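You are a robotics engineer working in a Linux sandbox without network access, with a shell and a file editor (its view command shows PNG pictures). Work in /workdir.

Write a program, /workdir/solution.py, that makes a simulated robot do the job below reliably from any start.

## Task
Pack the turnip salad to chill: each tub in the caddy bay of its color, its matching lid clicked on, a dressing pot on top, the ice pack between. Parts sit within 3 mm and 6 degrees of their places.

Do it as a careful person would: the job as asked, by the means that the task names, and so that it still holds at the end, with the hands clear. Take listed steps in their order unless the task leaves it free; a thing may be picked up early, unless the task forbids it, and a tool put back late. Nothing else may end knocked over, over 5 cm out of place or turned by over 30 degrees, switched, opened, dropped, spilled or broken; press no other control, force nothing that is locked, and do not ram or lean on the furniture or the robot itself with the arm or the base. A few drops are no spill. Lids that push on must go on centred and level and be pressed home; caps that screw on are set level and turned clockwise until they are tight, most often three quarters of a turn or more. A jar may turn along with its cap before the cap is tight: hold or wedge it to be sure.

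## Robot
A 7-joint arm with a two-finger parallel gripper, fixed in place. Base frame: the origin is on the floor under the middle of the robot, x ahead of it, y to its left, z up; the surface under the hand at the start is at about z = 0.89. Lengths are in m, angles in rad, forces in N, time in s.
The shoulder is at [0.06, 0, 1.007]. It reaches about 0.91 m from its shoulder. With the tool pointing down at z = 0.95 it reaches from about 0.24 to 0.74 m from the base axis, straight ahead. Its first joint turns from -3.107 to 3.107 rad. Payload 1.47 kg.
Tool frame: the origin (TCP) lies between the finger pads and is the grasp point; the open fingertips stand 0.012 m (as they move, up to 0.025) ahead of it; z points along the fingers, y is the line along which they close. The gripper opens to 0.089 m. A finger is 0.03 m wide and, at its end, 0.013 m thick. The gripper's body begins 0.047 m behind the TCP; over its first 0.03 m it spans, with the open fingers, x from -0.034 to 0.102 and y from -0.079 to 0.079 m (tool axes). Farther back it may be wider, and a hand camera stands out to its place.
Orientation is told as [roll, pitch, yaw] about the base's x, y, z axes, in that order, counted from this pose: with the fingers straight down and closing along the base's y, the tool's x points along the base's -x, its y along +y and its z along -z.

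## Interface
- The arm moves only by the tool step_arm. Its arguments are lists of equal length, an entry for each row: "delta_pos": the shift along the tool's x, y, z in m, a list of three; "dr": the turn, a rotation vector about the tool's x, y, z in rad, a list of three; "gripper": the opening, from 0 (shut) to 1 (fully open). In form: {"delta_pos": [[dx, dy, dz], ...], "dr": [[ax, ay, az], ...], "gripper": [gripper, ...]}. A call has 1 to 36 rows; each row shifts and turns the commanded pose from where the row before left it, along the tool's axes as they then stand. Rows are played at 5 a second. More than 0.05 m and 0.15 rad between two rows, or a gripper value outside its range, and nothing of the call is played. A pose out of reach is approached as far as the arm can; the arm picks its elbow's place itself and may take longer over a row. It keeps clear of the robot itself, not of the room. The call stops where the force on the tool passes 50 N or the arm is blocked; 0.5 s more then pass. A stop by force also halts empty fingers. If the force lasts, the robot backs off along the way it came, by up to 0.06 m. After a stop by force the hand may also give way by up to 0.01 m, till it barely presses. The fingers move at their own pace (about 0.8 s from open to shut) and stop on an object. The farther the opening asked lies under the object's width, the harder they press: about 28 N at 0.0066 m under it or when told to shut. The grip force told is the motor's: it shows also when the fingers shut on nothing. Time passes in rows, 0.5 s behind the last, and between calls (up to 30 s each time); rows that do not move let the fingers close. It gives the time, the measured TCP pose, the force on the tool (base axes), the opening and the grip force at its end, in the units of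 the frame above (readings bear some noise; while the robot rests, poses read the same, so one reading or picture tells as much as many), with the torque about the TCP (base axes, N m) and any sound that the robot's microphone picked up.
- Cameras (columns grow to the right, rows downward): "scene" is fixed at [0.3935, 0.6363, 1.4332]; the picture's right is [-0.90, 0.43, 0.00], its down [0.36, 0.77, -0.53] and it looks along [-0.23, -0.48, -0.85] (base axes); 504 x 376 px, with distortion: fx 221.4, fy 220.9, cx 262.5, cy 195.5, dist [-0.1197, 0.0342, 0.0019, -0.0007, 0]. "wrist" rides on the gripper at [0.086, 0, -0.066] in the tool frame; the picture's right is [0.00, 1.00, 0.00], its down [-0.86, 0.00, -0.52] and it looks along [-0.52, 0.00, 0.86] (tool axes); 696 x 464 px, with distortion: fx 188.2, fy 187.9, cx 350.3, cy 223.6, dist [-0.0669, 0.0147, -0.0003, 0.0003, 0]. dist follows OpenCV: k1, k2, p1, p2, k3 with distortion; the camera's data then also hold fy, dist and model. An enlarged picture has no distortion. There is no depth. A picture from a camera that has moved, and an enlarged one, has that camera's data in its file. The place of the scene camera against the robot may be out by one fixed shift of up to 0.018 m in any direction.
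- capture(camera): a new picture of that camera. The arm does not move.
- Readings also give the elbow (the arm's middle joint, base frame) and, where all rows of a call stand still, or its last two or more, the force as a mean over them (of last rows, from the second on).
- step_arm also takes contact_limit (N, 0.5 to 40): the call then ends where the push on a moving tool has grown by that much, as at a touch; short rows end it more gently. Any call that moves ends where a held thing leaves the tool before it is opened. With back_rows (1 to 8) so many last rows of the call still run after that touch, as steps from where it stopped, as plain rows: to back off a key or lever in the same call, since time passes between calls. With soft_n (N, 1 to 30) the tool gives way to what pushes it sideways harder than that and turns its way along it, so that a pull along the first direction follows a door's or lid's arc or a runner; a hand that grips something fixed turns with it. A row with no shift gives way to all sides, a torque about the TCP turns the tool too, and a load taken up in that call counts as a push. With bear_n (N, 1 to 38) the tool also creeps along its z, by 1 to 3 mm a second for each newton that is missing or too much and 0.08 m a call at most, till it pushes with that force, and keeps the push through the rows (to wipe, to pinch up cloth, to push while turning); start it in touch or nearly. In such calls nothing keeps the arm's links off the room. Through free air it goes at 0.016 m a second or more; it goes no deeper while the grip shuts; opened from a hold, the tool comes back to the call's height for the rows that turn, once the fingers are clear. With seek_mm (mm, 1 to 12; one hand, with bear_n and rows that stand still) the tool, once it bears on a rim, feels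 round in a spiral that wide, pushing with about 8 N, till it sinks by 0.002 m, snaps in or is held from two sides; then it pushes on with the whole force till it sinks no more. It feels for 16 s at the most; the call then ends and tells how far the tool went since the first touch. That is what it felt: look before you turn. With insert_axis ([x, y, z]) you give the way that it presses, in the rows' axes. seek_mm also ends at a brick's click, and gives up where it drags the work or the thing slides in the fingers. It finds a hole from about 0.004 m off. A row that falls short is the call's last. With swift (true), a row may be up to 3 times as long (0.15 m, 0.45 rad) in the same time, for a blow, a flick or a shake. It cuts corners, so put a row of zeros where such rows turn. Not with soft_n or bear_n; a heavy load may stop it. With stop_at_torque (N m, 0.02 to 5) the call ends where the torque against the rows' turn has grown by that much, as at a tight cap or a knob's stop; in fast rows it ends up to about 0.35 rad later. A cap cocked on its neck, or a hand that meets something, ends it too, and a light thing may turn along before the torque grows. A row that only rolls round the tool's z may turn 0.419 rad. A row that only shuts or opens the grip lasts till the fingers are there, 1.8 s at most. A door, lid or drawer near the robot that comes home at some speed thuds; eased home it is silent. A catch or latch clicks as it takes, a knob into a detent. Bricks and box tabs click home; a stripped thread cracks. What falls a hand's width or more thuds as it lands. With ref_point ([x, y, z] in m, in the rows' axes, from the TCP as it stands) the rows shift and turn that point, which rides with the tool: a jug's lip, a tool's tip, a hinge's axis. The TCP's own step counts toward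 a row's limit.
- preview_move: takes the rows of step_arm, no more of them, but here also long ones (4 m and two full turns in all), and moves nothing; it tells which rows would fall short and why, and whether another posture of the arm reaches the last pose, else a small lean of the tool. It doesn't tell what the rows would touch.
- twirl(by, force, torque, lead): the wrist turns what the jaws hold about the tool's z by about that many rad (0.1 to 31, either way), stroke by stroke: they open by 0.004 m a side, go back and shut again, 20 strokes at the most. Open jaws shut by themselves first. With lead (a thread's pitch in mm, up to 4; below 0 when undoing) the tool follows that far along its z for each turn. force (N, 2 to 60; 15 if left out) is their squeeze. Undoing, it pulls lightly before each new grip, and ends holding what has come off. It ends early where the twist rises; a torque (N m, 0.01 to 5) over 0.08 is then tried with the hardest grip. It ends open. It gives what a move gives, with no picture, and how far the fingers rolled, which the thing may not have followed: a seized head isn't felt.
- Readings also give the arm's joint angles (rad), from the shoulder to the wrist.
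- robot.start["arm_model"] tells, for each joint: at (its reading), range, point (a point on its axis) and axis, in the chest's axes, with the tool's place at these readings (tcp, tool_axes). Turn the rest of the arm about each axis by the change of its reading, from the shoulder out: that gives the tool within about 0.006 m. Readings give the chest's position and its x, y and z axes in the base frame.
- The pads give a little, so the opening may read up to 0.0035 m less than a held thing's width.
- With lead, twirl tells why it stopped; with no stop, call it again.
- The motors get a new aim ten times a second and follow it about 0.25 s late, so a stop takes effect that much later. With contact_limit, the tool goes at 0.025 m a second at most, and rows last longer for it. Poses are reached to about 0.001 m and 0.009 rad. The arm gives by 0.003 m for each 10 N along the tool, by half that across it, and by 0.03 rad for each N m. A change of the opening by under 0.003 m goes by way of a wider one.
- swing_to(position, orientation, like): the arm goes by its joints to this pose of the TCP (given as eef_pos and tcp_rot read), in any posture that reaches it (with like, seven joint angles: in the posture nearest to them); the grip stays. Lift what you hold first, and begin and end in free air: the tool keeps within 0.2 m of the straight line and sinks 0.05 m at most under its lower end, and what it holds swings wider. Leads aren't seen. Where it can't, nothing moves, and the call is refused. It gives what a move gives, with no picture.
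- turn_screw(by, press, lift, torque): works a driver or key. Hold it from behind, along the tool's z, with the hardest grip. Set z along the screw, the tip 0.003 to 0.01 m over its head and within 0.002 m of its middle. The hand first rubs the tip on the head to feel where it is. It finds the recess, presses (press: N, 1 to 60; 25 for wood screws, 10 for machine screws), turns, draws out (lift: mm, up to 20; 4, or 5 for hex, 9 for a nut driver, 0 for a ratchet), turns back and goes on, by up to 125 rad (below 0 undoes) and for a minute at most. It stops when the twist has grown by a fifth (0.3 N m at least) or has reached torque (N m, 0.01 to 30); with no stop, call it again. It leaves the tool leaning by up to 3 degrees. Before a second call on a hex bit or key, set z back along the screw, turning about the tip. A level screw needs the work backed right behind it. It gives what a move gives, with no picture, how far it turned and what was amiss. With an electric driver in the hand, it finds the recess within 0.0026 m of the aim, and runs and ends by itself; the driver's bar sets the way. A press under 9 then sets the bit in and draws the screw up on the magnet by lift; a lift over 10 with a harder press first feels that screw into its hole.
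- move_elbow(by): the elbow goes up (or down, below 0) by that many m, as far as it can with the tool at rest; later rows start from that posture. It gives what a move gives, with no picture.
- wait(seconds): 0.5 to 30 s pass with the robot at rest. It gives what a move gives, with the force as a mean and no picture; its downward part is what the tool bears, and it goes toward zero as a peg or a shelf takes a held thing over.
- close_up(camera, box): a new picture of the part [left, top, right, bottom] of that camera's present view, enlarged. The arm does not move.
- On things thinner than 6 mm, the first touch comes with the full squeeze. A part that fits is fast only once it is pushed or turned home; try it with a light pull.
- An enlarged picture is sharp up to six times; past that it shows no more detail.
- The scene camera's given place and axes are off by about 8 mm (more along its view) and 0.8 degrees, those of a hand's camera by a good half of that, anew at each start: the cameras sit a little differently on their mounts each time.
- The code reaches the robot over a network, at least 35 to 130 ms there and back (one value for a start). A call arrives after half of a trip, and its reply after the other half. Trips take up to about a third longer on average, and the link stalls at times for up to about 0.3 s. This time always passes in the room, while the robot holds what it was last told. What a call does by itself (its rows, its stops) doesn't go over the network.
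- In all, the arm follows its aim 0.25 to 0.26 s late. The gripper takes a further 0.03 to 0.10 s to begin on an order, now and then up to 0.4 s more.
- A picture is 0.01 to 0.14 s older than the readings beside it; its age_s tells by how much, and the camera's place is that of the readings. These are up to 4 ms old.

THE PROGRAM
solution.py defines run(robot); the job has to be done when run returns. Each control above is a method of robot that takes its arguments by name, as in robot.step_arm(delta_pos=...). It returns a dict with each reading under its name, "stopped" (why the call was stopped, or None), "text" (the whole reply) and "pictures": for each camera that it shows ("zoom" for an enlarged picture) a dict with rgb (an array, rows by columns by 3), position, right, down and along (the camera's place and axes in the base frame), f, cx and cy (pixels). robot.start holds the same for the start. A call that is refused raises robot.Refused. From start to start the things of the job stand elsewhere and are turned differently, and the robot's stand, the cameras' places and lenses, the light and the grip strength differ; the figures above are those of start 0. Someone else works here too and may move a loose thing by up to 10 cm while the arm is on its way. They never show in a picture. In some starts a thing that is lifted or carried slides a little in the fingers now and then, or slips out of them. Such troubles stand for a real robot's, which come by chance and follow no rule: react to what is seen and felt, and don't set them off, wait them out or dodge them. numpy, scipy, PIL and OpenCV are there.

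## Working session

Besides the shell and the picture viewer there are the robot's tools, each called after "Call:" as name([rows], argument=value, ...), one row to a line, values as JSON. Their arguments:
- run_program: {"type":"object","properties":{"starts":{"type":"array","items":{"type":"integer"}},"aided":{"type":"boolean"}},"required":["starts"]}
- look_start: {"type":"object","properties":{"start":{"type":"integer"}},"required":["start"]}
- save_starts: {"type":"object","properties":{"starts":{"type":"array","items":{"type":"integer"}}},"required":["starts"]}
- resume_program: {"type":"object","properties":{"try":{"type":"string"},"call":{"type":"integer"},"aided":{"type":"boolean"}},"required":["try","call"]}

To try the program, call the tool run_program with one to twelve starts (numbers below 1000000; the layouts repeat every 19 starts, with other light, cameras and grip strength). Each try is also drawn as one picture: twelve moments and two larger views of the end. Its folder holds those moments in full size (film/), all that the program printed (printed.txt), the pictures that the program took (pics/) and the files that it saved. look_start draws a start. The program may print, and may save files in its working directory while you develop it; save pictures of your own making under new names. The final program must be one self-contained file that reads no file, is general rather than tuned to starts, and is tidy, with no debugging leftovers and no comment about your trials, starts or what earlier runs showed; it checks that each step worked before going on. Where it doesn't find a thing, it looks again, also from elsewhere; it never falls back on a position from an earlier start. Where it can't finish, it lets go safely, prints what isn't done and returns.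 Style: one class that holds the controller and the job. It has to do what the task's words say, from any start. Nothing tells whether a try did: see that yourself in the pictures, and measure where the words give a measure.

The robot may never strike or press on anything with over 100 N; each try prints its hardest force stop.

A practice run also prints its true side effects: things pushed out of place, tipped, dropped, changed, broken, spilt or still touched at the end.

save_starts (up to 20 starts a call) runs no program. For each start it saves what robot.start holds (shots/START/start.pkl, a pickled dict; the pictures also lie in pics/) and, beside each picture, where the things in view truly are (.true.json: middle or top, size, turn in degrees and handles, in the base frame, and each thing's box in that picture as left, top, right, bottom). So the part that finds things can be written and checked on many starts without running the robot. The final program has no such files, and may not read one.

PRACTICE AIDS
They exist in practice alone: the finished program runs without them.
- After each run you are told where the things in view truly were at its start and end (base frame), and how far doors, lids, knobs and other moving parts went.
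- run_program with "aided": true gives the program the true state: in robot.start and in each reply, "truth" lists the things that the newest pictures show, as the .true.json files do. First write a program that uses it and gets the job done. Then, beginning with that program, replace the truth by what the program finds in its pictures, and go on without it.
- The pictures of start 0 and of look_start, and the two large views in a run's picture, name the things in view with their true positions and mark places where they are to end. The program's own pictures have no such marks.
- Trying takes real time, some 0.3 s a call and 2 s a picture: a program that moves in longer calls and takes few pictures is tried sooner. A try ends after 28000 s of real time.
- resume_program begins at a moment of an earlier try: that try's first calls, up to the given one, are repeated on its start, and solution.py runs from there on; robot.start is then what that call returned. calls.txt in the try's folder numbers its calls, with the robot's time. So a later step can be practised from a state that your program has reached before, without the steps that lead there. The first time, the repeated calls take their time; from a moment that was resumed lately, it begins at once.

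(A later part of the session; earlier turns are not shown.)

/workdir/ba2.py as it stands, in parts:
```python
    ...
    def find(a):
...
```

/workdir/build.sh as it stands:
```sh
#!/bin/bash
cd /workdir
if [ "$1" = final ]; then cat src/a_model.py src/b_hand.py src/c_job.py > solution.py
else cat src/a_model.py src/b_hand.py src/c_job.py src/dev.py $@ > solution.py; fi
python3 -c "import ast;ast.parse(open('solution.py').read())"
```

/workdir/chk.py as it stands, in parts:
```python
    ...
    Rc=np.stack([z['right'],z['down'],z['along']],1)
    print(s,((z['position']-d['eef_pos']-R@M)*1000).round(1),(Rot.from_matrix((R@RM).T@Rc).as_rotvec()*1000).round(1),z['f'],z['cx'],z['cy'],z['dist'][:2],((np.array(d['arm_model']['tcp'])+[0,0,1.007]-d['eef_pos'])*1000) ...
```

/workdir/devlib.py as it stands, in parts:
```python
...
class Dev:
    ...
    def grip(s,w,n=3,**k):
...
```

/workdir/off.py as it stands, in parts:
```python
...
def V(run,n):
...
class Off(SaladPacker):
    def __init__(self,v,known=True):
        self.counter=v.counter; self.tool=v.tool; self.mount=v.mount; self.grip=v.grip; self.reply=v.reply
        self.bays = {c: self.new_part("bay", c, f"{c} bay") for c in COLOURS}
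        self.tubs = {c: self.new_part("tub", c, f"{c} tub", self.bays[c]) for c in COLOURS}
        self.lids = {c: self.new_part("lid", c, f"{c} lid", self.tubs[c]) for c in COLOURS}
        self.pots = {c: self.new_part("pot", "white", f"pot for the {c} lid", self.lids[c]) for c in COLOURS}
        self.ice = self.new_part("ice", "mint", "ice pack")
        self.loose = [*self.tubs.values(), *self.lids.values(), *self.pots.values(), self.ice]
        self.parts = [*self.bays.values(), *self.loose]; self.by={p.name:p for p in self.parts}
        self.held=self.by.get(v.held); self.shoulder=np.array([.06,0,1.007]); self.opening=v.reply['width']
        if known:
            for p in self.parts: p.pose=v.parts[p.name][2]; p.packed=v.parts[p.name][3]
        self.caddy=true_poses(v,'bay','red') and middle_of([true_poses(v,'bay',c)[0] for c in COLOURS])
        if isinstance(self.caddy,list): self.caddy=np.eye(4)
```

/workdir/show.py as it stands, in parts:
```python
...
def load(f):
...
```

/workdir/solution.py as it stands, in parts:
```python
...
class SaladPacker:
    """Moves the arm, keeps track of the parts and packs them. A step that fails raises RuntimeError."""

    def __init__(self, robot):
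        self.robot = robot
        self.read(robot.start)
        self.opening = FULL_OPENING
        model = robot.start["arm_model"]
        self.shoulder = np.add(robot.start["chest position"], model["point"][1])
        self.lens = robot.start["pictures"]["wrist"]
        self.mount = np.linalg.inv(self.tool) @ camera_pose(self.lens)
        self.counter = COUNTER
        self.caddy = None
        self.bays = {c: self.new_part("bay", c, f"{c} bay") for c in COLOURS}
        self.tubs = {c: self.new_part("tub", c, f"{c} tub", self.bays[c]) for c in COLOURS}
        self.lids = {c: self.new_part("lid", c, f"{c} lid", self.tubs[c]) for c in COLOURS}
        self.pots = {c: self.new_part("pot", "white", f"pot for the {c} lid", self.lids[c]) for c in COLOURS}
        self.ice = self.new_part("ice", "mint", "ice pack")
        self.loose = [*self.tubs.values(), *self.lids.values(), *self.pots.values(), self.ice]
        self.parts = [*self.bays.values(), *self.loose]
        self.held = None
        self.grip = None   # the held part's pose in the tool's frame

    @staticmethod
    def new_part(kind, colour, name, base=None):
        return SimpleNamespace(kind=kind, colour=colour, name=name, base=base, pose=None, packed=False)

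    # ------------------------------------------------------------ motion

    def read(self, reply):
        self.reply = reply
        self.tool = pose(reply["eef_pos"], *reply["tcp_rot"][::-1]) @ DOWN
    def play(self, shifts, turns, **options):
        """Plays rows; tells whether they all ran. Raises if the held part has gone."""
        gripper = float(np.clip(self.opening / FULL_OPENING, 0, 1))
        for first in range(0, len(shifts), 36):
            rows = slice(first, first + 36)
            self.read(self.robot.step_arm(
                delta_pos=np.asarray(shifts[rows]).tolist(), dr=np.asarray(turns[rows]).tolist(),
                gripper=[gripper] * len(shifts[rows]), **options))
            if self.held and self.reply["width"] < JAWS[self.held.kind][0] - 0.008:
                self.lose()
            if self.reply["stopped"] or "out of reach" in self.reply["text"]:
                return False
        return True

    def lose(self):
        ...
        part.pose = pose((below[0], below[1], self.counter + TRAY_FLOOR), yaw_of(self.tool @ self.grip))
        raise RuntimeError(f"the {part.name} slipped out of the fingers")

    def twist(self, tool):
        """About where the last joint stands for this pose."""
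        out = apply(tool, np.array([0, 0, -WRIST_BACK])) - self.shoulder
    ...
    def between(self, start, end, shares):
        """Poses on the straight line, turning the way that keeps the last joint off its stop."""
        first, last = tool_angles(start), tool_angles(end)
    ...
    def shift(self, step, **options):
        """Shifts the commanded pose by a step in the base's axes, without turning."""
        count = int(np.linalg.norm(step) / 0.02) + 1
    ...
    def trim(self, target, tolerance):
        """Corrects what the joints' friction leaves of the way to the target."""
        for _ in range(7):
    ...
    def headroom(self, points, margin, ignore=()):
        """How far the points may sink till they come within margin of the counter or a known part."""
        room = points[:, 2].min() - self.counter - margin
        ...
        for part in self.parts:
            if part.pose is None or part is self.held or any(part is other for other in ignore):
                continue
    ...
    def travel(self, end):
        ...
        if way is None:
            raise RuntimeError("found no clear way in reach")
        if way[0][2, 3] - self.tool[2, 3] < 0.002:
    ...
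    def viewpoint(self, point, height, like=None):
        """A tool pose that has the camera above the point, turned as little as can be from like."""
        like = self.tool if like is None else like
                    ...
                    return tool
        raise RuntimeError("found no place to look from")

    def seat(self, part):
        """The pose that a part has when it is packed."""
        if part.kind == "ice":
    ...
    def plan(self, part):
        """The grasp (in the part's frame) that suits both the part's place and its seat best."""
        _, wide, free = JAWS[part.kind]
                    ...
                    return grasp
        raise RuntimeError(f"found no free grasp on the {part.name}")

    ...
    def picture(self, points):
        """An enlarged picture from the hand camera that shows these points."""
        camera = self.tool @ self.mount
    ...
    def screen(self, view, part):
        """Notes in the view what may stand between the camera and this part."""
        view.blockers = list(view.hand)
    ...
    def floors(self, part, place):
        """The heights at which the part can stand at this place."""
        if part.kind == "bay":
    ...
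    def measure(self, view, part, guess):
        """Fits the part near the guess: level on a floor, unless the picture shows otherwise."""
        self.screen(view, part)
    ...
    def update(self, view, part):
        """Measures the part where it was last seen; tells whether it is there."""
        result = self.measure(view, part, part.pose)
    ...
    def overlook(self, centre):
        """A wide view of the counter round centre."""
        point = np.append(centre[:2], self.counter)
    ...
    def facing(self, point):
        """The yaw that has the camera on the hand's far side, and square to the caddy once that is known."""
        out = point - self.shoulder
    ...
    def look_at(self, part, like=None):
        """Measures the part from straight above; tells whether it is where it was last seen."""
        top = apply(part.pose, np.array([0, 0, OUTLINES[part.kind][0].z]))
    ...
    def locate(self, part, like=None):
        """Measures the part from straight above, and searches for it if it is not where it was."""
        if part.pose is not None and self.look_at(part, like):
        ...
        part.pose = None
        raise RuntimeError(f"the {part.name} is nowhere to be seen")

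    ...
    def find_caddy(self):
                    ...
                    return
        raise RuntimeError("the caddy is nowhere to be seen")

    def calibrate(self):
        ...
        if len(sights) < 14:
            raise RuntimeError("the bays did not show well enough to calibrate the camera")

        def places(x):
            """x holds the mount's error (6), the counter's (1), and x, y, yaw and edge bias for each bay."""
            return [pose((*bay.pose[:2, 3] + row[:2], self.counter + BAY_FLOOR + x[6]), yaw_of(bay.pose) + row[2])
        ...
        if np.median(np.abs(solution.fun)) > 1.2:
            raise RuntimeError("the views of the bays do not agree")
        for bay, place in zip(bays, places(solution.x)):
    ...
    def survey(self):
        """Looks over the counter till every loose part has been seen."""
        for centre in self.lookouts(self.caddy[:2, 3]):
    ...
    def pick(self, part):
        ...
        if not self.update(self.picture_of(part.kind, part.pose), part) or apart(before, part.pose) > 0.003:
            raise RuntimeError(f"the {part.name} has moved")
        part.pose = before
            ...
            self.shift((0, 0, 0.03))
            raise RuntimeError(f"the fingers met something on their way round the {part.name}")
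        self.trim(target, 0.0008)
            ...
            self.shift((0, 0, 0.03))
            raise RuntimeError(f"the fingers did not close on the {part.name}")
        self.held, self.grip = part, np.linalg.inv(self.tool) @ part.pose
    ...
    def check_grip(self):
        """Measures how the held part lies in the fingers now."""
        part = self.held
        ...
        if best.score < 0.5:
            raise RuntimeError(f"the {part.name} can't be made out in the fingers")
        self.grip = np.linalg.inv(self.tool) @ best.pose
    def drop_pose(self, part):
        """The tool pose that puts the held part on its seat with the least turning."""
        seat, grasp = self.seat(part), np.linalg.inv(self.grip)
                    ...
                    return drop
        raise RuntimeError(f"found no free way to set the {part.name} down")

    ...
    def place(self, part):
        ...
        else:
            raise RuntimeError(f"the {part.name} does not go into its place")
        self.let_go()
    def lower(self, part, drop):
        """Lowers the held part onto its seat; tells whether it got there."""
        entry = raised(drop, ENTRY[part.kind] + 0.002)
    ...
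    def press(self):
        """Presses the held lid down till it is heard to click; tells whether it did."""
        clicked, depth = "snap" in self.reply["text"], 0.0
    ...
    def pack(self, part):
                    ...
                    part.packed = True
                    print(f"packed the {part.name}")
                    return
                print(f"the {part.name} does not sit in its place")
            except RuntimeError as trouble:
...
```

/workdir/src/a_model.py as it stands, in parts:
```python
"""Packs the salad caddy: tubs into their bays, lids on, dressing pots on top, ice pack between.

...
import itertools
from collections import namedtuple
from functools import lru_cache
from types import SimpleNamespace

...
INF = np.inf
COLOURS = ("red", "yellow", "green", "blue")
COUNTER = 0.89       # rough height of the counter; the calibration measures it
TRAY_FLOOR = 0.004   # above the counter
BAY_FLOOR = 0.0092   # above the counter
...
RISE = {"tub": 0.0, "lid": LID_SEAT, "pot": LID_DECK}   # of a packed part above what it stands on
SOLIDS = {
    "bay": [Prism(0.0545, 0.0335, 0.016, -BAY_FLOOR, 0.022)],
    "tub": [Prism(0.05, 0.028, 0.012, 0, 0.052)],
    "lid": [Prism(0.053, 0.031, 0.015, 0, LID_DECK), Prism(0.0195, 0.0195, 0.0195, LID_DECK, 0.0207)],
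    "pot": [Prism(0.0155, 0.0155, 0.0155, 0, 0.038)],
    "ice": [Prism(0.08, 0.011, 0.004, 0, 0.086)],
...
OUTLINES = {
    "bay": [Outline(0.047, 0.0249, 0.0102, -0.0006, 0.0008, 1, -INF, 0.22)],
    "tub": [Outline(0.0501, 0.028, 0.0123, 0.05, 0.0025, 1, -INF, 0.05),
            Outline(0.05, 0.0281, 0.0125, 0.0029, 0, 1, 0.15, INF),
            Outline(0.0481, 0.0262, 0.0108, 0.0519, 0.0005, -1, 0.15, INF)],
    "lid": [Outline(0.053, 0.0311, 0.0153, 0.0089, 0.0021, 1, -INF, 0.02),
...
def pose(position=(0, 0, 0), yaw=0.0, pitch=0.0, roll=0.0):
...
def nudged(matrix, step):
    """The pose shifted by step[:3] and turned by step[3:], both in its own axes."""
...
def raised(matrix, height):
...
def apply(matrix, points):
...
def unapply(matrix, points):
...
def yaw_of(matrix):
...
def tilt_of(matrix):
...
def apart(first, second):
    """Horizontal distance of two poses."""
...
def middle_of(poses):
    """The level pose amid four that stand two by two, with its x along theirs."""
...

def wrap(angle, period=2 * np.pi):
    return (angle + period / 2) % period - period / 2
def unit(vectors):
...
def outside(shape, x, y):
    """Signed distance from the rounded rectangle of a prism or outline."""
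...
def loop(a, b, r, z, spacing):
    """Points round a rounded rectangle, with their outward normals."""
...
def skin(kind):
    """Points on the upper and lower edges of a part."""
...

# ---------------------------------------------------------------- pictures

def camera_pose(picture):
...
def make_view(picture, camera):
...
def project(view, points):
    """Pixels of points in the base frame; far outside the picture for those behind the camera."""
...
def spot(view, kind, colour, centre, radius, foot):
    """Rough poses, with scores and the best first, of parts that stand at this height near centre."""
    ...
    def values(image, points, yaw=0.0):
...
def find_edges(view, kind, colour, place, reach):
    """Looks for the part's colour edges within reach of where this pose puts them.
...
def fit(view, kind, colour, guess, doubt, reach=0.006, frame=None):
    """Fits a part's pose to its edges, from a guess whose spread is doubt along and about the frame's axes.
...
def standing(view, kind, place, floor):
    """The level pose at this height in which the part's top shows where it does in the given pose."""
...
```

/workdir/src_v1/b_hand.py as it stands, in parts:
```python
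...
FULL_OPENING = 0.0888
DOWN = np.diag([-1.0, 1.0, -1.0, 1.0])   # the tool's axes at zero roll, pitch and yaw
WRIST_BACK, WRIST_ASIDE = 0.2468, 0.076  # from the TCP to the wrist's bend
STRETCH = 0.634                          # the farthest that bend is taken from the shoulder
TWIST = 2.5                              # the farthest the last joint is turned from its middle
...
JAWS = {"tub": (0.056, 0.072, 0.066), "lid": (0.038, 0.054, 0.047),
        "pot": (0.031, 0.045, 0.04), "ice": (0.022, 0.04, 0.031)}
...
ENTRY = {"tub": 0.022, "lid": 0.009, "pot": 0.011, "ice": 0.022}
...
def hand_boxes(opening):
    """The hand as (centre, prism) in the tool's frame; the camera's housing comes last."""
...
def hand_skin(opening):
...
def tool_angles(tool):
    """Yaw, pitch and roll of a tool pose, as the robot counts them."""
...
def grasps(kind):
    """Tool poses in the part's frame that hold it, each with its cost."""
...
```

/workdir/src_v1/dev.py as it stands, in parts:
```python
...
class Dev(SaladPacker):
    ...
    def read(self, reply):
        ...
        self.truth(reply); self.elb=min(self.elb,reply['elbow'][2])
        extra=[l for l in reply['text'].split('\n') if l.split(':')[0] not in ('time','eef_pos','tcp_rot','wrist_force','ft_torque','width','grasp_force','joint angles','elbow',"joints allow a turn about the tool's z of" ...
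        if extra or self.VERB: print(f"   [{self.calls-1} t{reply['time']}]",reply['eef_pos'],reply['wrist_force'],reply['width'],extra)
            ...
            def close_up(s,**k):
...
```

```bash
cd /workdir; rm -rf src_v2; cp -r src src_v2; cat > src/c_job.py <<'E'


# ---------------------------------------------------------------- controller and job

LOOSE = (0.01, 0.01, 0.01, 0.15, 0.15, 0.2)          # doubt about a part that may lie any way
LEVEL = (0.01, 0.01, 3e-4, 1e-4, 1e-4, 0.2)          # doubt about a part that stands on a known floor
PINCHED = (0.003, 0.0005, 0.003, 0.02, 0.05, 0.02)   # doubt about a part between the pads
# Per part: the least template score and the least share of fitting outline that count in a wide view.
CONVINCING = {"bay": (0.6, 0.6), "tub": (0.45, 0.5), "lid": (0.55, 0.5), "pot": (0.66, 0.6), "ice": (0.35, 0.35)}
ATTEMPTS = 5


class SaladPacker:
    """Moves the arm, keeps track of the parts and packs them. A step that fails raises RuntimeError."""

    def __init__(self, robot):
        self.robot = robot
        self.read(robot.start)
        self.opening = FULL_OPENING
        self.shoulder = np.add(robot.start["chest position"], robot.start["arm_model"]["point"][1])
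        self.lens = robot.start["pictures"]["wrist"]
        self.mount = np.linalg.inv(self.tool) @ camera_pose(self.lens)
        self.counter = COUNTER
        self.caddy = None
        self.bays = {c: Part("bay", c, f"{c} bay", packed=True) for c in COLOURS}
        self.tubs = {c: Part("tub", c, f"{c} tub", self.bays[c]) for c in COLOURS}
        self.lids = {c: Part("lid", c, f"{c} lid", self.tubs[c]) for c in COLOURS}
        self.pots = {c: Part("pot", "white", f"pot for the {c} lid", self.lids[c]) for c in COLOURS}
        self.ice = Part("ice", "mint", "ice pack")
        self.loose = [*self.tubs.values(), *self.lids.values(), *self.pots.values(), self.ice]
        self.parts = [*self.bays.values(), *self.loose]
        self.held = None
        self.grip = None     # the held part's pose in the tool's frame
        self.origin = None   # the tool's pose when it took the held part

    # ------------------------------------------------------------ motion

    def read(self, reply):
        self.reply = reply
        self.tool = pose(reply["eef_pos"], *reply["tcp_rot"][::-1]) @ DOWN

    def play(self, shifts, turns, **options):
        """Plays rows; tells whether they all ran. Raises if the held part has gone."""
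        gripper = float(np.clip(self.opening / FULL_OPENING, 0, 1))
        for first in range(0, len(shifts), 36):
            rows = slice(first, first + 36)
            self.read(self.robot.step_arm(
                delta_pos=np.asarray(shifts[rows]).tolist(), dr=np.asarray(turns[rows]).tolist(),
                gripper=[gripper] * len(shifts[rows]), **options))
            if self.held and self.reply["width"] < JAWS[self.held.kind][0] - 0.008:
                self.lose()
            if self.reply["stopped"] or "out of reach" in self.reply["text"]:
                return False
        return True

    def lose(self):
        """Notes that the held part has fallen onto whatever is below it."""
        part, place = self.held, self.tool @ self.grip
        place = pose(place[:3, 3], yaw_of(place))
        part.pose = raised(place, -max(0, self.headroom(apply(place, skin(part.kind)), 0)))
        self.held = None
        raise RuntimeError(f"the {part.name} slipped out of the fingers")

    def wrist(self, tool):
        """From the shoulder to the wrist's bend."""
        return apply(tool, np.array([0, 0, -WRIST_BACK])) - self.shoulder

    def bearing(self, tool):
        """Where the first joint stands for this pose while the elbow is above the arm."""
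        return np.arctan2(*self.wrist(tool)[1::-1])

    def twist(self, tool):
        """About where the last joint stands for this pose."""
        return wrap(self.bearing(tool) - tool_angles(tool)[0] - np.pi)

    def stretch(self, tool):
        out = self.wrist(tool)
        axial = out @ tool[:3, 2]
        return np.hypot(axial, np.linalg.norm(out - axial * tool[:3, 2]) - WRIST_ASIDE)

    def reachable(self, tool):
        return 0.26 < self.stretch(tool) < STRETCH and abs(self.twist(tool)) < TWIST

    def between(self, start, end, shares):
        """Poses on the straight line, turning the way that keeps the last joint off its stop."""
        first, last = tool_angles(start), tool_angles(end)
        twist = self.twist(start)
        if start is self.tool:
            twist = self.reply["joint angles"][6] + wrap(twist - self.reply["joint angles"][6])
        about = twist - self.twist(end)
        last[0] = first[0] + about + wrap(last[0] - first[0] - about)
        shift = end[:3, 3] - start[:3, 3]
        return [pose(start[:3, 3] + s * shift, *(first + s * (last - first))) @ DOWN for s in shares]

    def glide(self, *legs, pace=0.04, **options):
        """Moves through lists of poses, with a pause behind each list; tells whether nothing stopped it."""
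        shifts, turns, start = [], [], self.tool
        for leg in legs:
            for end in leg:
                probes = self.between(start, end, np.linspace(0, 1, 9))
                turn = sum(np.linalg.norm(turn_between(a, b)) for a, b in zip(probes, probes[1:]))
                count = int(max(np.linalg.norm(end[:3, 3] - start[:3, 3]) / pace, turn / 0.14)) + 1
                poses = self.between(start, end, np.linspace(0, 1, count + 1))
                shifts += [unapply(a, b[:3, 3]) for a, b in zip(poses, poses[1:])]
                turns += [turn_between(a, b) for a, b in zip(poses, poses[1:])]
                start = end
            shifts.append(np.zeros(3))
            turns.append(np.zeros(3))
        return self.play(shifts, turns, **options)

    def shift(self, step, **options):
        """Shifts the commanded pose by a step in the base's axes, without turning."""
        count = int(np.linalg.norm(step) / 0.02) + 1
        return self.play([np.asarray(step) @ self.tool[:3, :3] / count] * count, np.zeros((count, 3)), **options)

    def trim(self, target, tolerance):
        """Corrects what the joints' friction leaves of the way to the target."""
        for _ in range(7):
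            error = target[:3, 3] - self.tool[:3, 3]
            if np.linalg.norm(error[:2]) < tolerance and abs(error[2]) < 0.0007:
                return
            self.shift(0.7 * error)

    def jaws(self, opening):
        self.opening = opening
        self.play(np.zeros((3, 3)), np.zeros((3, 3)))

    def follow(self, end):
        """Goes to a pose, over all that is known to stand in the way."""
        way = self.route(self.tool, end, self.held, self.grip)
        if way is None:
            raise RuntimeError("found no clear way in reach")
        if not self.glide(*way, pace=0.03 if self.held else 0.045):
            reason = self.reply["stopped"] or "out of reach"
            self.jaws(self.opening)
            raise RuntimeError(f"the arm stopped on its way: {reason}")

    def unwind(self):
        """Brings the elbow back above the arm, in free air, once it has drifted aside."""
        if abs(self.reply["joint angles"][0] - self.bearing(self.tool)) < (1.6 if self.held else 0.6):
            return
        free = raised(self.tool, max(0, self.counter + (0.25 if self.held else 0.19) - self.tool[2, 3]))
        while self.stretch(free) > STRETCH - 0.02:
            free = pose(-0.01 * unit(self.wrist(free) * (1, 1, 0))) @ free
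        self.follow(free)
        self.read(self.robot.swing_to(
            position=free[:3, 3].tolist(), orientation=tool_angles(free)[::-1].tolist(),
            like=[float(self.bearing(free)), 0, 0, 1.7, 0, 1.4, float(self.twist(free))]))

    def travel(self, end):
        self.unwind()
        self.follow(end)

    # ------------------------------------------------------------ planning

    def headroom(self, points, margin, ignore=()):
        """How far the points may sink till they come within margin of the counter or a known part."""
        room = points[:, 2].min() - self.counter - margin
        low, high = points[:, :2].min(axis=0) - 0.11, points[:, :2].max(axis=0) + 0.11
        for part in self.parts:
            if part.pose is None or part is self.held or part in ignore:
                continue
            if np.any(part.pose[:2, 3] < low) or np.any(part.pose[:2, 3] > high):
                continue
            local = unapply(part.pose, points)
            for prism in SOLIDS[part.kind]:
                over = outside(prism, local[:, 0], local[:, 1]) < margin
                if over.any():
                    room = min(room, local[over, 2].min() - prism.high - margin)
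        return room

    def hover(self, tool):
        """The pose straight above this one in which the fingers are clear of everything."""
        return raised(tool, max(0.02, -self.headroom(apply(tool, hand_skin(0.0)), 0.013)))

    def route(self, start, end, part=None, grip=None):
        """Legs up, across and down to end, as low as is clear and as high as the arm reaches; or None."""
        body = hand_skin(round(self.opening, 3))
        if part:
            body = np.vstack([hand_skin(JAWS[part.kind][0]), apply(grip, skin(part.kind))])
        count = int(apart(start, end) / 0.02 + abs(self.twist(start) - self.twist(end)) / 0.2) + 2
        poses = self.between(start, end, np.linspace(0, 1, count))
        floors, ceilings = [], []
        for tool in poses:
            points = apply(tool, body)
            room = min(self.headroom(points, 0.012, [part]), points[:, 2].min() - self.counter - 0.025)
            lifts = (h for h in np.arange(0.16, -0.16, -0.005) if self.stretch(raised(tool, h)) < STRETCH + 0.006)
            floors.append(tool[2, 3] - room)
            ceilings.append(tool[2, 3] + next(lifts, -INF))
        if np.any(np.greater(floors, ceilings)):
            return None
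        cruise = max(floors)
        if not part and apart(start, end) > 0.12:
            cruise = max(cruise, self.counter + 0.15)
        heights = np.minimum(np.maximum(cruise, [tool[2, 3] for tool in poses]), ceilings)
        across = [raised(tool, height - tool[2, 3]) for tool, height in zip(poses, heights)]
        bends = np.flatnonzero(np.abs(np.diff(heights, 2)) > 0.001) + 1
        up = [[across[0]]] if abs(heights[0] - start[2, 3]) > 0.002 else []
        down = [[end]] if abs(heights[-1] - end[2, 3]) > 0.002 else []
        return up + [[across[i] for i in (*bends, -1)]] + down

    def viewpoint(self, point, height, like=None):
        """A tool pose that has the camera above the point, turned as little as can be from like."""
        yaw, pitch, roll = tool_angles(self.tool if like is None else like)
        inward = np.append(unit(self.shoulder[:2] - point[:2]), 0)
        pitches = [pitch] if self.held else [pitch, 0, 0.15, 0.3, 0.45, 0.6]
        body = hand_skin(round(self.reply["width"], 3))
        if self.held:
            body = np.vstack([body, apply(self.grip, skin(self.held.kind))])
        options = itertools.product(np.arange(-12, 12) * np.pi / 12, pitches, np.arange(0, 0.25, 0.02))
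        for turn, lean, back in sorted(options, key=lambda o: abs(o[0]) + 2 * abs(o[1] - pitch) + 40 * o[2]):
            tool = pose(yaw=yaw + turn, pitch=lean, roll=roll if self.held else 0) @ DOWN
            tool[:3, 3] = point + (0, 0, height) + back * inward - apply(tool, self.mount[:3, 3])
            if self.reachable(tool):
                tool = raised(tool, max(0, -self.headroom(apply(tool, body), 0.013)))
                if self.reachable(tool):
                    return tool
        raise RuntimeError("found no place to look from")

    def tops(self):
        """For each bay, the uppermost of the bay, its tub and its lid that is in place."""
        return [next(p for p in (self.lids[c], self.tubs[c], self.bays[c]) if p.packed) for c in COLOURS]

    def seat(self, part):
        """The pose that a part has when it is packed."""
        if part.base:
            return raised(part.base.pose, RISE[part.kind])
        middle = middle_of([top.pose for top in self.tops()])
        return raised(middle, self.counter + BAY_FLOOR - middle[2, 3])

    def plan(self, part):
        """The grasp (in the part's frame) that suits both the part's place and its seat best."""
        _, wide, free = JAWS[part.kind]
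        seat, entry = self.seat(part), ENTRY[part.kind]
        turns = np.arange(0, 2 * np.pi, np.pi / 6 if part.kind == "pot" else np.pi)
        options = []
        for cost, grasp in grasps(part.kind):
            pick = part.pose @ grasp
            if not self.reachable(raised(pick, 0.025)):
                continue
            for turn in turns:
                drop = seat @ pose(yaw=turn) @ grasp
                if self.reachable(raised(drop, entry + 0.02)):
                    twists = self.twist(self.tool), self.twist(pick), self.twist(drop)
                    options.append((cost + 0.1 * (np.abs(np.diff(twists)).sum() + abs(twists[1])), grasp, pick, drop))
        options.sort(key=lambda option: option[0])
        for margin in (0.005, 0.002, 0.0):
            for _, grasp, pick, drop in options:
                if (self.headroom(apply(pick, hand_skin(wide)), margin, [part, part.base]) > 0
                        and self.headroom(apply(drop, hand_skin(free)), min(margin, 0.002), [part, part.base]) > 0
                        and self.reachable(self.hover(pick))
                        and self.route(pick, raised(drop, entry + 0.015), part, np.linalg.inv(grasp))):
                    return grasp
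        raise RuntimeError(f"found no free grasp on the {part.name}")

    # ------------------------------------------------------------ seeing

    def picture(self, points):
        """An enlarged picture from the hand camera that shows these points."""
        camera = self.tool @ self.mount
        whole = make_view(self.lens, camera)
        size = np.array(whole.rgb.shape[1::-1])
        pixels = np.clip(project(whole, points), 0, size - 1)
        low, high = pixels.min(axis=0), pixels.max(axis=0)
        half = size / 2 * np.clip(((high - low) / size).max(), 0.22, 1)
        middle = np.clip((low + high) / 2, half, size - half)
        box = [int(v) for v in (*(middle - half), *(middle + half))]
        view = make_view(self.robot.close_up(camera="wrist", box=box)["pictures"]["zoom"], camera)
        view.tool = self.tool
        view.hand = [(self.tool @ pose(centre), prism) for centre, prism in hand_boxes(self.reply["width"])[:-1]]
        return view

    def picture_of(self, kind, place, margin=0.025):
        points = skin(kind)
        return self.picture(apply(place, points + margin * np.sign(points) * (1, 1, 0)))

    def screen(self, view, part):
        """Notes in the view what may stand between the camera and this part."""
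        view.blockers = list(view.hand)
        for other in self.parts:
            place = self.tool @ self.grip if other is self.held else other.pose
            if other is part or place is None:
                continue
            if other.kind == "bay" and (part.kind == "bay" or part.pose is None or apart(place, part.pose) < 0.02):
                continue
            view.blockers += [(place, prism) for prism in SOLIDS[other.kind]]
        return view

    def floors(self, part, place):
        """The heights at which the part can stand at this place."""
        if part.packed:
            return [self.counter + BAY_FLOOR + sum(RISE[p.kind] for p in part.stack() if p.base)]
        if part.base:
            stands = [raised(other.pose, RISE[part.kind]) for other in self.parts
                      if other.kind == part.base.kind and other.pose is not None and other is not self.held]
        else:
            stands = [self.seat(part)]
        return ([self.counter + TRAY_FLOOR, self.counter]
                + [stand[2, 3] for stand in stands if apart(stand, place) < 0.012])

    def measure(self, view, part, guess):
        """Fits the part near the guess: level on a floor, unless the picture shows otherwise."""
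        self.screen(view, part)
        free = fit(view, part.kind, part.colour, guess, LOOSE)
        floor = min(self.floors(part, free.pose), key=lambda height: abs(height - free.pose[2, 3]))
        level = fit(view, part.kind, part.colour, standing(view, part.kind, free.pose, floor), LEVEL, 0.004)
        level.pose = standing(view, part.kind, level.pose, floor)
        return level if level.score > free.score - 0.1 else free

    def update(self, view, part):
        """Measures the part where it was last seen; tells whether it is there."""
        result = self.measure(view, part, part.pose)
        if result.score < 0.6 or result.spread > 0.001:
            return False
        part.pose = result.pose
        return True

    def discover(self, view, part, centre, rise=0.0):
        """The part's pose if a wide view shows it round centre, about so far above its usual floor; or None."""
        least_rough, least_fit = CONVINCING[part.kind]
        taken = [p.pose for p in self.loose if part.kind == "pot" and p is not part and p.pose is not None]
        floor = self.floors(part, pose((*centre, 0)))[0] + rise
        found = []
        for rough, guess in spot(view, part.kind, part.colour, centre, 0.27, floor):
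            if rough > least_rough and all(apart(guess, other) > 0.025 for other in taken):
                result = self.measure(view, part, guess)
                if result.score > least_fit and result.spread < 0.005:
                    found.append((result.score + rough, result.pose))
        return max(found, key=lambda find: find[0])[1] if found else None

    def overlook(self, centre):
        """A wide view of the counter round centre."""
        point = np.append(centre, self.counter)
        like = None if self.held else pose(yaw=self.facing(point), pitch=0.45) @ DOWN
        self.travel(self.viewpoint(point, 0.31, like))
        return self.picture(point + 0.21 * loop(1, 1, 1, 0, 0.2)[0])

    def facing(self, point):
        """The yaw that has the camera on the hand's far side, and square to the caddy once that is known."""
        out = point - self.shoulder
        yaw = np.arctan2(out[1], out[0]) + np.pi
        return yaw if self.caddy is None else yaw + wrap(yaw_of(self.caddy) + np.pi / 2 - yaw, np.pi)

    def lookouts(self, near):
        """Places on the counter to search: near, round it, beyond the caddy's ends, then in arcs."""
        yield near
        if self.caddy is not None:
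            for along in (-0.3, 0.3):
                yield apply(self.caddy, np.array([along, 0, 0]))[:2]
        for angle in np.arange(3) * 2 * np.pi / 3:
            yield near + 0.09 * np.array([np.cos(angle), np.sin(angle)])
        out = (near if self.caddy is None else self.caddy[:2, 3]) - self.shoulder[:2]
        for distance in (0.62, 0.45):
            for turn in (0.75, -0.6, 0.35, -0.25, 1.15, -1.0):
                angle = np.clip(np.arctan2(out[1], out[0]) + turn, -1.2, 1.9)
                yield self.shoulder[:2] + distance * np.array([np.cos(angle), np.sin(angle)])

    def look_at(self, part, like=None):
        """Measures the part from straight above; tells whether it is where it was last seen."""
        top = apply(part.pose, np.array([0, 0, OUTLINES[part.kind][0].z]))
        self.travel(self.viewpoint(top, 0.16, like))
        return self.update(self.picture_of(part.kind, part.pose), part)

    def locate(self, part, like=None):
        """Measures the part from straight above, and searches for it if it is not where it was."""
        if part.pose is not None and self.look_at(part, like):
            return
        if part.packed:
            if self.find_caddy(self.caddy[:2, 3], 2) and self.look_at(part, like):
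                return
            if part.kind == "bay" or part.clicked:
                raise RuntimeError(f"the {part.name} can't be made out")
            part.packed = False
        last = part.pose
        for centre in self.lookouts((self.caddy if last is None else last)[:2, 3]):
            view = self.overlook(centre)
            for rise in (0, 0.025, 0.05):
                part.pose = self.discover(view, part, centre, rise)
                if part.pose is not None:
                    break
            if part.pose is not None and self.look_at(part, like):
                return
            part.pose = last
        raise RuntimeError(f"the {part.name} is nowhere to be seen")

    # ------------------------------------------------------------ getting to know the counter

    def caddy_hint(self):
        """About where the scene camera shows the bays; below the hand if it shows none."""
        scene = self.robot.start["pictures"]["scene"]
        view, here = make_view(scene, camera_pose(scene)), self.tool[:2, 3]
        spots = [spot(view, "bay", colour, here, 0.6, self.counter + BAY_FLOOR) for colour in COLOURS]
        hints = [found[0][1][:2, 3] for found in spots if found and found[0][0] > 0.5]
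        return np.median(hints, axis=0) if hints else here

    def find_caddy(self, near, views=None):
        """Seeks the caddy by what shows in its bays, and has all that is packed follow it; tells whether it did."""
        tops = self.tops()
        for centre in itertools.islice(self.lookouts(near), views):
            for _ in range(2):
                view = self.overlook(centre)
                seen = [place for place in (self.discover(view, top, centre) for top in tops) if place is not None]
                if len(seen) in (0, 4):
                    break
                centre = np.median([place[:2, 3] for place in seen], axis=0)
            if len(seen) < 4 or not all(0.07 < apart(place, middle_of(seen)) < 0.09 for place in seen):
                continue
            if self.caddy is None:
                for top, place in zip(tops, seen):
                    top.pose = place
            else:
                change = planar_change([top.pose for top in tops], seen)
                for part in self.parts:
                    if part.packed:
                        part.pose = change @ part.pose
            self.caddy = middle_of([bay.pose for bay in self.bays.values()])
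            return True
        return False

    def sight_bays(self):
        """Views the bays from several sides; gives the edges that were met, in the camera's frame."""
        middle, sights = self.caddy[:3, 3], []
        for turn, pitch in ((0, 0.5), (1.6, 0.0), (0, -0.1), (-1.6, 0.0), (-1.6, 0.5)):
            like = pose(yaw=self.facing(middle) + turn, pitch=pitch) @ DOWN
            ahead = like[:3, 0] * (0.04 if pitch <= 0 else 0)
            self.travel(self.viewpoint(middle + ahead, 0.21, like))
            view = self.picture(np.vstack([apply(bay.pose, skin("bay")) for bay in self.bays.values()]))
            for index, bay in enumerate(self.bays.values()):
                doubt = (0.01, 0.01, 0.005, 0.02, 0.02, 0.1)
                result = fit(self.screen(view, bay), "bay", bay.colour, bay.pose, doubt, 0.012)
                edges = find_edges(view, "bay", bay.colour, result.pose, 0.001)
                if result.score > 0.6 and edges:
                    sights.append(SimpleNamespace(
                        index=index, tool=view.tool, points=edges.points[edges.found],
                        met=unapply(view.camera, edges.met[edges.found]),
                        across=edges.across[edges.found] @ view.camera[:3, :3]))
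        return sights

    def calibrate(self):
        """Solves the camera's mount, the counter's height and the bays' places together."""
        bays, sights = list(self.bays.values()), self.sight_bays()
        if len(sights) < 12:
            raise RuntimeError("the bays did not show well enough to calibrate the camera")

        def places(x):
            """x holds the mount's error (6), the counter's (1), and x, y, yaw and edge bias for each bay."""
            return [pose((*bay.pose[:2, 3] + row[:2], self.counter + BAY_FLOOR + x[6]), yaw_of(bay.pose) + row[2])
                    for bay, row in zip(bays, x[7:].reshape(4, 4))]

        def errors(x):
            mount, poses = nudged(self.mount, x[:6]), places(x)
            rows = [np.sum((unapply(s.tool @ mount, apply(poses[s.index], s.points)) - s.met) * s.across, axis=1)
                    + x[10 + 4 * s.index] for s in sights]
            return np.append(np.concatenate(rows) / 0.0003, x[:7] / (0.005, 0.005, 0.005, 0.01, 0.01, 0.01, 0.0003))

        solution = least_squares(errors, np.zeros(23), loss="soft_l1", x_scale=0.001)
        if np.percentile(np.abs(solution.fun), 85) > 2:
            raise RuntimeError("the views of the bays do not agree")
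        for bay, place in zip(bays, places(solution.x)):
            bay.pose = place
        self.mount = nudged(self.mount, solution.x[:6])
        self.counter += solution.x[6]
        self.caddy = middle_of([bay.pose for bay in bays])

    def survey(self):
        """Looks over the counter till every loose part has been seen."""
        for centre in self.lookouts(self.caddy[:2, 3]):
            view = self.overlook(centre)
            for part in self.loose:
                if part.pose is None:
                    part.pose = self.discover(view, part, centre)
            if all(part.pose is not None for part in self.loose):
                return

    def prepare(self):
        if not self.find_caddy(self.caddy_hint() if self.caddy is None else self.caddy[:2, 3]):
            raise RuntimeError("the caddy is nowhere to be seen")
        self.calibrate()
        self.survey()

    # ------------------------------------------------------------ picking and placing

    def pick(self, part):
        width, wide, _ = JAWS[part.kind]
        grasp = self.plan(part)
        target = part.pose @ grasp
        self.travel(self.hover(target))
        check = self.measure(self.picture_of(part.kind, part.pose), part, part.pose)
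        if check.score < 0.5 or apart(check.pose, part.pose) > 0.003:
            raise RuntimeError(f"the {part.name} has moved")
        if not self.glide([raised(target, 0.003)], contact_limit=4):
            self.shift((0, 0, 0.03))
            raise RuntimeError(f"the fingers met something on their way round the {part.name}")
        self.trim(target, 0.0008)
        self.jaws(0)
        if abs(self.reply["width"] - width) > 0.004:
            self.jaws(wide)
            self.shift((0, 0, 0.03))
            raise RuntimeError(f"the fingers did not close on the {part.name}")
        self.held, self.origin, self.grip = part, self.tool, np.linalg.inv(self.tool) @ part.pose
        self.grip[1, 3] = 0

    def check_grip(self):
        """Measures how the held part lies in the fingers now."""
        part = self.held
        view = self.screen(self.picture_of(part.kind, self.tool @ self.grip, 0.015), part)
        slides = itertools.product((0, -0.007, 0.007), (0, 0.006), (0, -0.15, 0.15))
        best = None
        for slide, sink, turn in sorted(slides, key=np.count_nonzero):
            guess = nudged(self.tool, (slide, 0, sink, 0, turn, 0)) @ self.grip
            result = fit(view, part.kind, part.colour, guess, PINCHED, 0.004, self.tool)
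            if best is None or result.score > best.score:
                best = result
            if best.score > 0.75:
                break
        if best.score < 0.5:
            raise RuntimeError(f"the {part.name} can't be made out in the fingers")
        self.grip = np.linalg.inv(self.tool) @ best.pose

    def drop_pose(self, part):
        """The tool pose that puts the held part on its seat with the least turning."""
        seat, grasp, turns = self.seat(part), np.linalg.inv(self.grip), (0, np.pi)
        if part.kind == "pot":
            turns = yaw_of(self.tool @ self.grip) - yaw_of(seat) + np.arange(12) * np.pi / 6
        drops = [seat @ pose(yaw=turn) @ grasp for turn in turns]
        drops.sort(key=lambda drop: abs(self.twist(drop) - self.twist(self.tool)))
        for margin in (0.002, 0.0):
            for drop in drops:
                if (self.reachable(raised(drop, ENTRY[part.kind] + 0.015))
                        and self.headroom(apply(drop, hand_skin(JAWS[part.kind][2])), margin, [part.base]) > 0):
                    return drop
        raise RuntimeError(f"found no free way to set the {part.name} down")

    def place(self, part):
        above = ENTRY[part.kind] + 0.015
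        for _ in range(3):
            if part.base:
                self.locate(part.base, self.drop_pose(part))
                if not part.base.packed:
                    raise RuntimeError(f"the {part.base.name} has left its place")
            self.travel(raised(self.drop_pose(part), above))
            self.check_grip()
            drop = self.drop_pose(part)
            if self.lower(part, drop):
                return self.let_go()
            self.shift((0, 0, max(0.01, drop[2, 3] + above - self.tool[2, 3])))
        raise RuntimeError(f"the {part.name} does not go into its place")

    def lower(self, part, drop):
        """Lowers the held part onto its seat; tells whether it got there."""
        entry = raised(drop, ENTRY[part.kind] + 0.002)
        if not self.glide([entry], contact_limit=3):
            return False
        self.trim(entry, 0.0005)
        if part.kind == "tub":
            near = raised(drop, 0.004)
            if not self.shift(near[:3, 3] - self.tool[:3, 3], contact_limit=3):
                return False
            self.trim(near, 0.0005)
        self.shift((0, 0, drop[2, 3] - 0.004 - self.tool[2, 3]), contact_limit=3)
        return self.tool[2, 3] - drop[2, 3] < 0.004 and (part.kind != "lid" or self.press(part))

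    def press(self, lid):
        """Presses the held lid down till it is heard to click; tells whether it did."""
        for _ in range(10):
            if "snap" in self.reply["text"] or self.reply["wrist_force"][2] > 30:
                break
            self.shift((0, 0, -0.002))
        lid.clicked = "snap" in self.reply["text"]
        self.shift((0, 0, max(0.0, self.reply["wrist_force"][2] - 1) * 0.0003))
        lid.clicked |= "snap" in self.reply["text"]
        return lid.clicked

    def let_go(self):
        part, self.held = self.held, None
        part.pose = self.tool @ self.grip
        self.jaws(JAWS[part.kind][2])
        self.shift(raised(self.hover(self.tool), 0.005)[:3, 3] - self.tool[:3, 3])

    def put_back(self):
        """Sets the held part down where it was taken from, or right here if the arm can't get there."""
        with suppress(RuntimeError, self.robot.Refused):
            self.travel(raised(self.origin, 0.015))
        with suppress(RuntimeError):
            if self.held:
                self.shift((0, 0, self.counter - (self.tool @ self.grip)[2, 3]), contact_limit=3)
                self.let_go()

    # ------------------------------------------------------------ the job

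    def seated(self, part):
        """Whether the part was last seen in its place. A lid must have clicked, and then can't be far off."""
        seat, slack = self.seat(part), 2 if part.clicked else 1
        turned = 0 if part.kind == "pot" else abs(wrap(yaw_of(part.pose) - yaw_of(seat), np.pi))
        return ((part.kind != "lid" or part.clicked) and apart(part.pose, seat) < 0.0025 * slack
                and abs(part.pose[2, 3] - seat[2, 3]) < 0.003 * slack and max(turned, tilt_of(part.pose)) < 0.08)

    def pack(self, part):
        part.attempts += 1
        self.opening = JAWS[part.kind][1]
        if part is self.ice:
            for top in self.tops():
                self.locate(top)
        like = None
        if part.pose is not None:
            with suppress(RuntimeError):
                like = part.pose @ self.plan(part)
        self.locate(part, like)
        if not self.seated(part) and not part.clicked:
            self.pick(part)
            self.place(part)
            self.locate(part)
        part.packed = self.seated(part)
        if not part.packed:
            raise RuntimeError(f"the {part.name} does not sit in its place")
        print(f"packed the {part.name}")

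    def inspect(self):
        """Looks once more at the packed parts that lie loose on top."""
        for part in (*self.pots.values(), self.ice):
            if part.packed:
                self.locate(part)
                part.packed = self.seated(part)

    def next_part(self):
        """The first part in the job's order that is still to pack and whose base is in place."""
        return next((part for part in self.loose if not part.packed and part.attempts < ATTEMPTS
                     and (part.base is None or part.base.packed)), None)

    def attempt(self, step, *arguments):
        """Runs a step and leaves the hand empty; tells whether the step worked."""
        try:
            step(*arguments)
        except (RuntimeError, self.robot.Refused) as trouble:
            print(trouble)
            if self.held:
                self.put_back()
            return False
        return True

    def withdraw(self):
        if self.caddy is not None:
            self.travel(self.viewpoint(self.caddy[:3, 3], 0.31))

    def run(self):
        if any(self.attempt(self.prepare) for _ in range(3)):
            while self.next_part():
                self.attempt(self.pack, self.next_part())
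                if not self.next_part():
                    self.attempt(self.inspect)
        self.attempt(self.withdraw)
        left = [part.name for part in self.loose if not part.packed]
        print("not packed: " + ", ".join(left) if left else "everything is packed")


def run(robot):
    SaladPacker(robot).run()
E
python3 - <<'E'
import re
s=open('/workdir/src/a_model.py').read()
s=s.replace("from collections import namedtuple\n","from collections import namedtuple\nfrom contextlib import suppress\n")
s=s.replace('''def wrap(angle''','''def planar_change(before, after):
    """The shift and turn on the counter that takes the first poses' places nearest to the second's."""
    old, new = (np.array([complex(*p[:2, 3]) for p in poses]) for poses in (before, after))
    turn = np.angle(np.vdot(old - old.mean(), new - new.mean()))
    shift = new.mean() - old.mean() * np.exp(1j * turn)
    return pose((shift.real, shift.imag, 0), turn)


def turn_between(first, second):
    return Rotation.from_matrix(first[:3, :3].T @ second[:3, :3]).as_rotvec()


def wrap(angle''')
open('/workdir/src/a_model.py','w').write(s)
s=open('/workdir/src/c_job.py').read()
s=s.replace('''ATTEMPTS = 5

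''','''ATTEMPTS = 5


@dataclass(eq=False)
class Part:
    """What is known of a part; base is the part that it is to stand on."""
    kind: str
    colour: str
    name: str
    base: "Part" = None
    pose: np.ndarray = None
    packed: bool = False
    clicked: bool = False
    attempts: int = 0

''')
s=s.replace("return [self.counter + BAY_FLOOR + sum(RISE[p.kind] for p in part.stack() if p.base)]","return [self.counter + BAY_FLOOR + LEVELS.get(part.kind, 0)]")
open('/workdir/src/c_job.py','w').write(s)
E
```

```text
(no output)
```

```bash
cd /workdir; python3 - <<'E'
s=open('/workdir/src/c_job.py').read()
a=s.index('@dataclass'); b=s.index('class SaladPacker')
s=s[:a]+'''def new_part(kind, colour, name, base=None):
    """What is known of a part; base is the part that it is to stand on."""
    return SimpleNamespace(kind=kind, colour=colour, name=name, base=base,
                           pose=None, packed=kind == "bay", clicked=False, attempts=0)


'''+s[b:]
s=s.replace('Part("bay", c, f"{c} bay", packed=True)','new_part("bay", c, f"{c} bay")').replace(' Part("',' new_part("')
s=s.replace("part is self.held or part in ignore:","part is self.held or any(part is other for other in ignore):")
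s=s.replace('''        if part.packed:
            return [self.counter + BAY_FLOOR + LEVELS.get(part.kind, 0)]
''','''        if part.packed:
            return [self.counter + BAY_FLOOR if part.kind == "bay" else self.seat(part)[2, 3]]
''')
open('/workdir/src/c_job.py','w').write(s)
s=open('off.py').read()
s=s.replace('self.new_part','new_part')
open('off.py','w').write(s)
E
cat > src/dev.py <<'E'


import pickle, time, traceback
class Dev(SaladPacker):
    SAVE=True; VERB=False
    def __init__(self, robot):
        self.elb=9; self.n=0; self.T={}; self.calls=0; self.pots_t=[]; self.j1=0
        super().__init__(robot)
    def read(self, reply):
        super().read(reply); self.calls+=1
        self.truth(reply); self.elb=min(self.elb,reply['elbow'][2]); self.j1=max(self.j1,reply['joint angles'][0])
        extra=[l for l in reply['text'].split('\n') if l.split(':')[0] not in ('time','eef_pos','tcp_rot','wrist_force','ft_torque','width','grasp_force','joint angles','elbow',"joints allow a turn about the tool's z of",'chest position','chest axes','mean force') and 'changed by as much' not in l]
        if extra or self.VERB: self.log(f"[{self.calls-1} t{reply['time']}]",reply['eef_pos'],reply['wrist_force'],reply['width'],extra)
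    def log(self,*a):
        with open('log.txt','a') as f: print(*a,file=f)
    def truth(self,reply):
        t=reply.get('truth')
        if t:
            self.pots_t=[x for x in t if x['name']=='dressing pot'] or self.pots_t
            for x in t:
                o=self.T.get(x['name'])
                if o and x['name']!='dressing pot' and 'centre' in x and not (self.held and self.held.colour+' ' in x['name'].replace('ice','mint')):
                    d=np.linalg.norm(np.subtract(x['centre'],o['centre']))
                    if d>.004 and x['name']!=getattr(self,'lastheld',None): self.log('  TRUTH moved',x['name'],o['centre'],x['centre'],x.get('yaw'),x.get('tilt'),'call',self.calls)
                self.T[x['name']]=x
    def true_err(self,part,P):
        if not self.T or P is None: return ''
        h={'tub':0.026,'lid':0.0103,'pot':0.019,'ice':0.043,'bay':0}[part.kind]; c=apply(P,np.array([0,0,h]))
        if part.kind=='pot':
            if not self.pots_t: return ''
            t=min(self.pots_t,key=lambda x:np.linalg.norm(c-x['centre']))
        else: t=self.T.get({'tub':part.colour+' salad tub','lid':part.colour+' tub lid','ice':'ice pack','bay':'stoneware caddy'}[part.kind])
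        if t is None: return ''
        tc=np.array(t['centre'])
        if part.kind=='bay':
            a,b=dict(zip(COLOURS,[(-1,1),(1,1),(-1,-1),(1,-1)]))[part.colour]; tc=apply(pose(tc,np.radians(t['yaw'])),np.array([a*.0545,b*.058,-0.006]))
        return f"err {np.round((c-tc)*1000,1)} yaw {0 if part.kind=='pot' else np.degrees(wrap(yaw_of(P)-np.radians(t['yaw']),np.pi)):.1f} truetilt {t.get('tilt')}"
    def picture(self, points):
        orig=self.robot.close_up; me=self
        class R:
            def close_up(s,**k):
                r=orig(**k); me.truth(r); me.calls+=1; return r
        rb=self.robot; self.robot=R()
        try: view=super().picture(points)
        finally: self.robot=rb
        view.n=self.n; self.n+=1
        if self.SAVE:
            d=dict(vars(view)); d.pop('hand'); d.pop('blockers'); d['rgb']=cv2.imencode('.jpg',view.rgb.astype(np.uint8),[1,97,cv2.IMWRITE_JPEG_SAMPLING_FACTOR,cv2.IMWRITE_JPEG_SAMPLING_FACTOR_444])[1]
            d.update(parts={p.name:(p.kind,p.colour,p.pose,p.packed) for p in self.parts},held=self.held and self.held.name,grip=self.grip,counter=self.counter,mount=self.mount,
                     reply={k:v for k,v in self.reply.items() if k!='pictures'},T=dict(self.T),pots_t=self.pots_t,why=[f.name for f in traceback.extract_stack()[-6:-1]],call=self.calls-1)
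            pickle.dump(d,open(f'p{view.n:03d}.pkl','wb'))
        return view
    def measure(self, view, part, guess):
        r=super().measure(view,part,guess); self.lastm=r
        if traceback.extract_stack()[-2].name=='pick': self.log(f'  p{view.n} hover {part.name} sc {r.score:.2f} off {apart(r.pose,guess)*1000:.1f}')
        return r
    def update(self, view, part):
        ok=super().update(view,part); r=self.lastm
        self.log(f'  p{view.n} update {part.name} {ok} sc {r.score:.2f} sp {r.spread*1000:.2f} z {r.pose[2,3]:.4f} tilt {np.degrees(tilt_of(r.pose)):.1f}',self.true_err(part,r.pose)); return ok
    def discover(self, view, part, centre, rise=0):
        P=super().discover(view,part,centre,rise)
        if P is not None: self.log(f'  p{view.n} discover {part.name} {np.round(P[:3,3],3)}',self.true_err(part,P))
        return P
    def calibrate(self):
        global least_squares
        ls=least_squares
        def spy(*a,**k):
            s=ls(*a,**k); self.log('  calib',np.round(s.x[:7]*1000,2),np.percentile(np.abs(s.fun),[50,85,95]).round(2)); return s
        least_squares=spy
        try: super().calibrate()
        finally: least_squares=ls
    def sight_bays(self):
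        s=super().sight_bays(); self.log('  sights',len(s)); return s
    def unwind(self):
        j=self.reply['joint angles']; t=self.reply['time']; super().unwind()
        if self.reply['time']!=t: self.log('  unwind',np.round(j,2),np.round(self.reply['joint angles'],2),round(self.reply['time']-t,1),'held' if self.held else '')
    def check_grip(self):
        g=self.grip; self.lastheld={'tub':self.held.colour+' salad tub','lid':self.held.colour+' tub lid'}.get(self.held.kind,'ice pack')
        try: super().check_grip()
        finally:
            d=self.grip@np.linalg.inv(g)
            self.log(f'  p{self.n-1} grip {self.held.name} d',np.round((self.grip[:3,3]-g[:3,3])*1000,1),np.round(np.degrees(Rotation.from_matrix(d[:3,:3]).as_rotvec()),1),'pitch',np.round(tool_angles(self.tool)[1],2),self.true_err(self.held,self.tool@self.grip))
    def lower(self,part,drop):
        ok=super().lower(part,drop); self.log(f'  lower {ok} off',np.round((self.tool[:3,3]-drop[:3,3])*1000,1),'F',self.reply['wrist_force'],self.reply['ft_torque']); return ok
    def attempt(self,step,*a):
        def spy(*a):
            try: step(*a)
            except Exception as e: self.log(f'TROUBLE call {self.calls-1} t {self.reply["time"]}:',e); raise
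        ok=super().attempt(spy,*a)
        self.log('STEP',step.__name__,a[0].name if a else '',ok,f"call {self.calls-1} t {self.reply['time']} cpu {time.process_time():.0f} elb {self.elb:.2f} j1 {self.j1:.2f}"); return ok
def print(*a,_p=print,**k):
    if not (a and str(a[0]).startswith('packed the')): _p(*a,**k)
def run(robot):
    Dev(robot).run()
E
./build.sh && python3 -m pyflakes solution.py 2>/dev/null | head; python3 - <<'E'
from off import *
# offline smoke test of the new discover / hint code
import pickle
for s in range(19):
    d=pickle.load(open(f'shots/{s}/start.pkl','rb'))
    o=SaladPacker(SimpleNamespace(start=d))
    import json
    cad=[t for t in json.load(open(f'shots/{s}/pics/000_scene.true.json'))['things'] if 'caddy' in t['name']][0]
    print(s,np.round(o.caddy_hint()-cad['centre'][:2],3),end=' | ')
v=V('013_start12',0); o=Off(v,False); o.caddy=None
print([o.discover(v,b,v.camera[:2,3]) is not None for b in o.tops()])
v=V('013_start12',11); o=Off(v,False)
for c in COLOURS: o.bays[c].pose=v.parts[c+' bay'][2]
for p in o.loose: p.pose=o.discover(v,p,v.camera[:2,3]); print(p.name,p.pose is not None,end='; ')
E
```

```text
0 [ 0.017 -0.024] | 1 [ 0.008 -0.01 ] | 2 [ 0.001 -0.015] | 3 [ 0.021 -0.011] | 4 [ 0.024 -0.006] | 5 [0.007 0.002] | 6 [-0.002  0.011] | 7 [ 0.007 -0.008] | 8 [-0.004 -0.009] | 9 [ 0.054 -0.04 ] | 10 [ 0.025 -0.004] | 11 [-0.006 -0.016] | 12 [-0.006 -0.003] | 13 [-0.022 -0.002] | 14 [ 0.008 -0.004] | 15 [-0.004 -0.004] | 16 [ 0.015 -0.003] | 17 [ 0.003 -0.014] | 18 [0.005 0.018] | [True, True, True, True]
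red tub False; yellow tub False; green tub False; blue tub False; red lid False; yellow lid False; green lid True; blue lid False; pot for the red lid True; pot for the yellow lid True; pot for the green lid True; pot for the blue lid True; ice pack True; 
```

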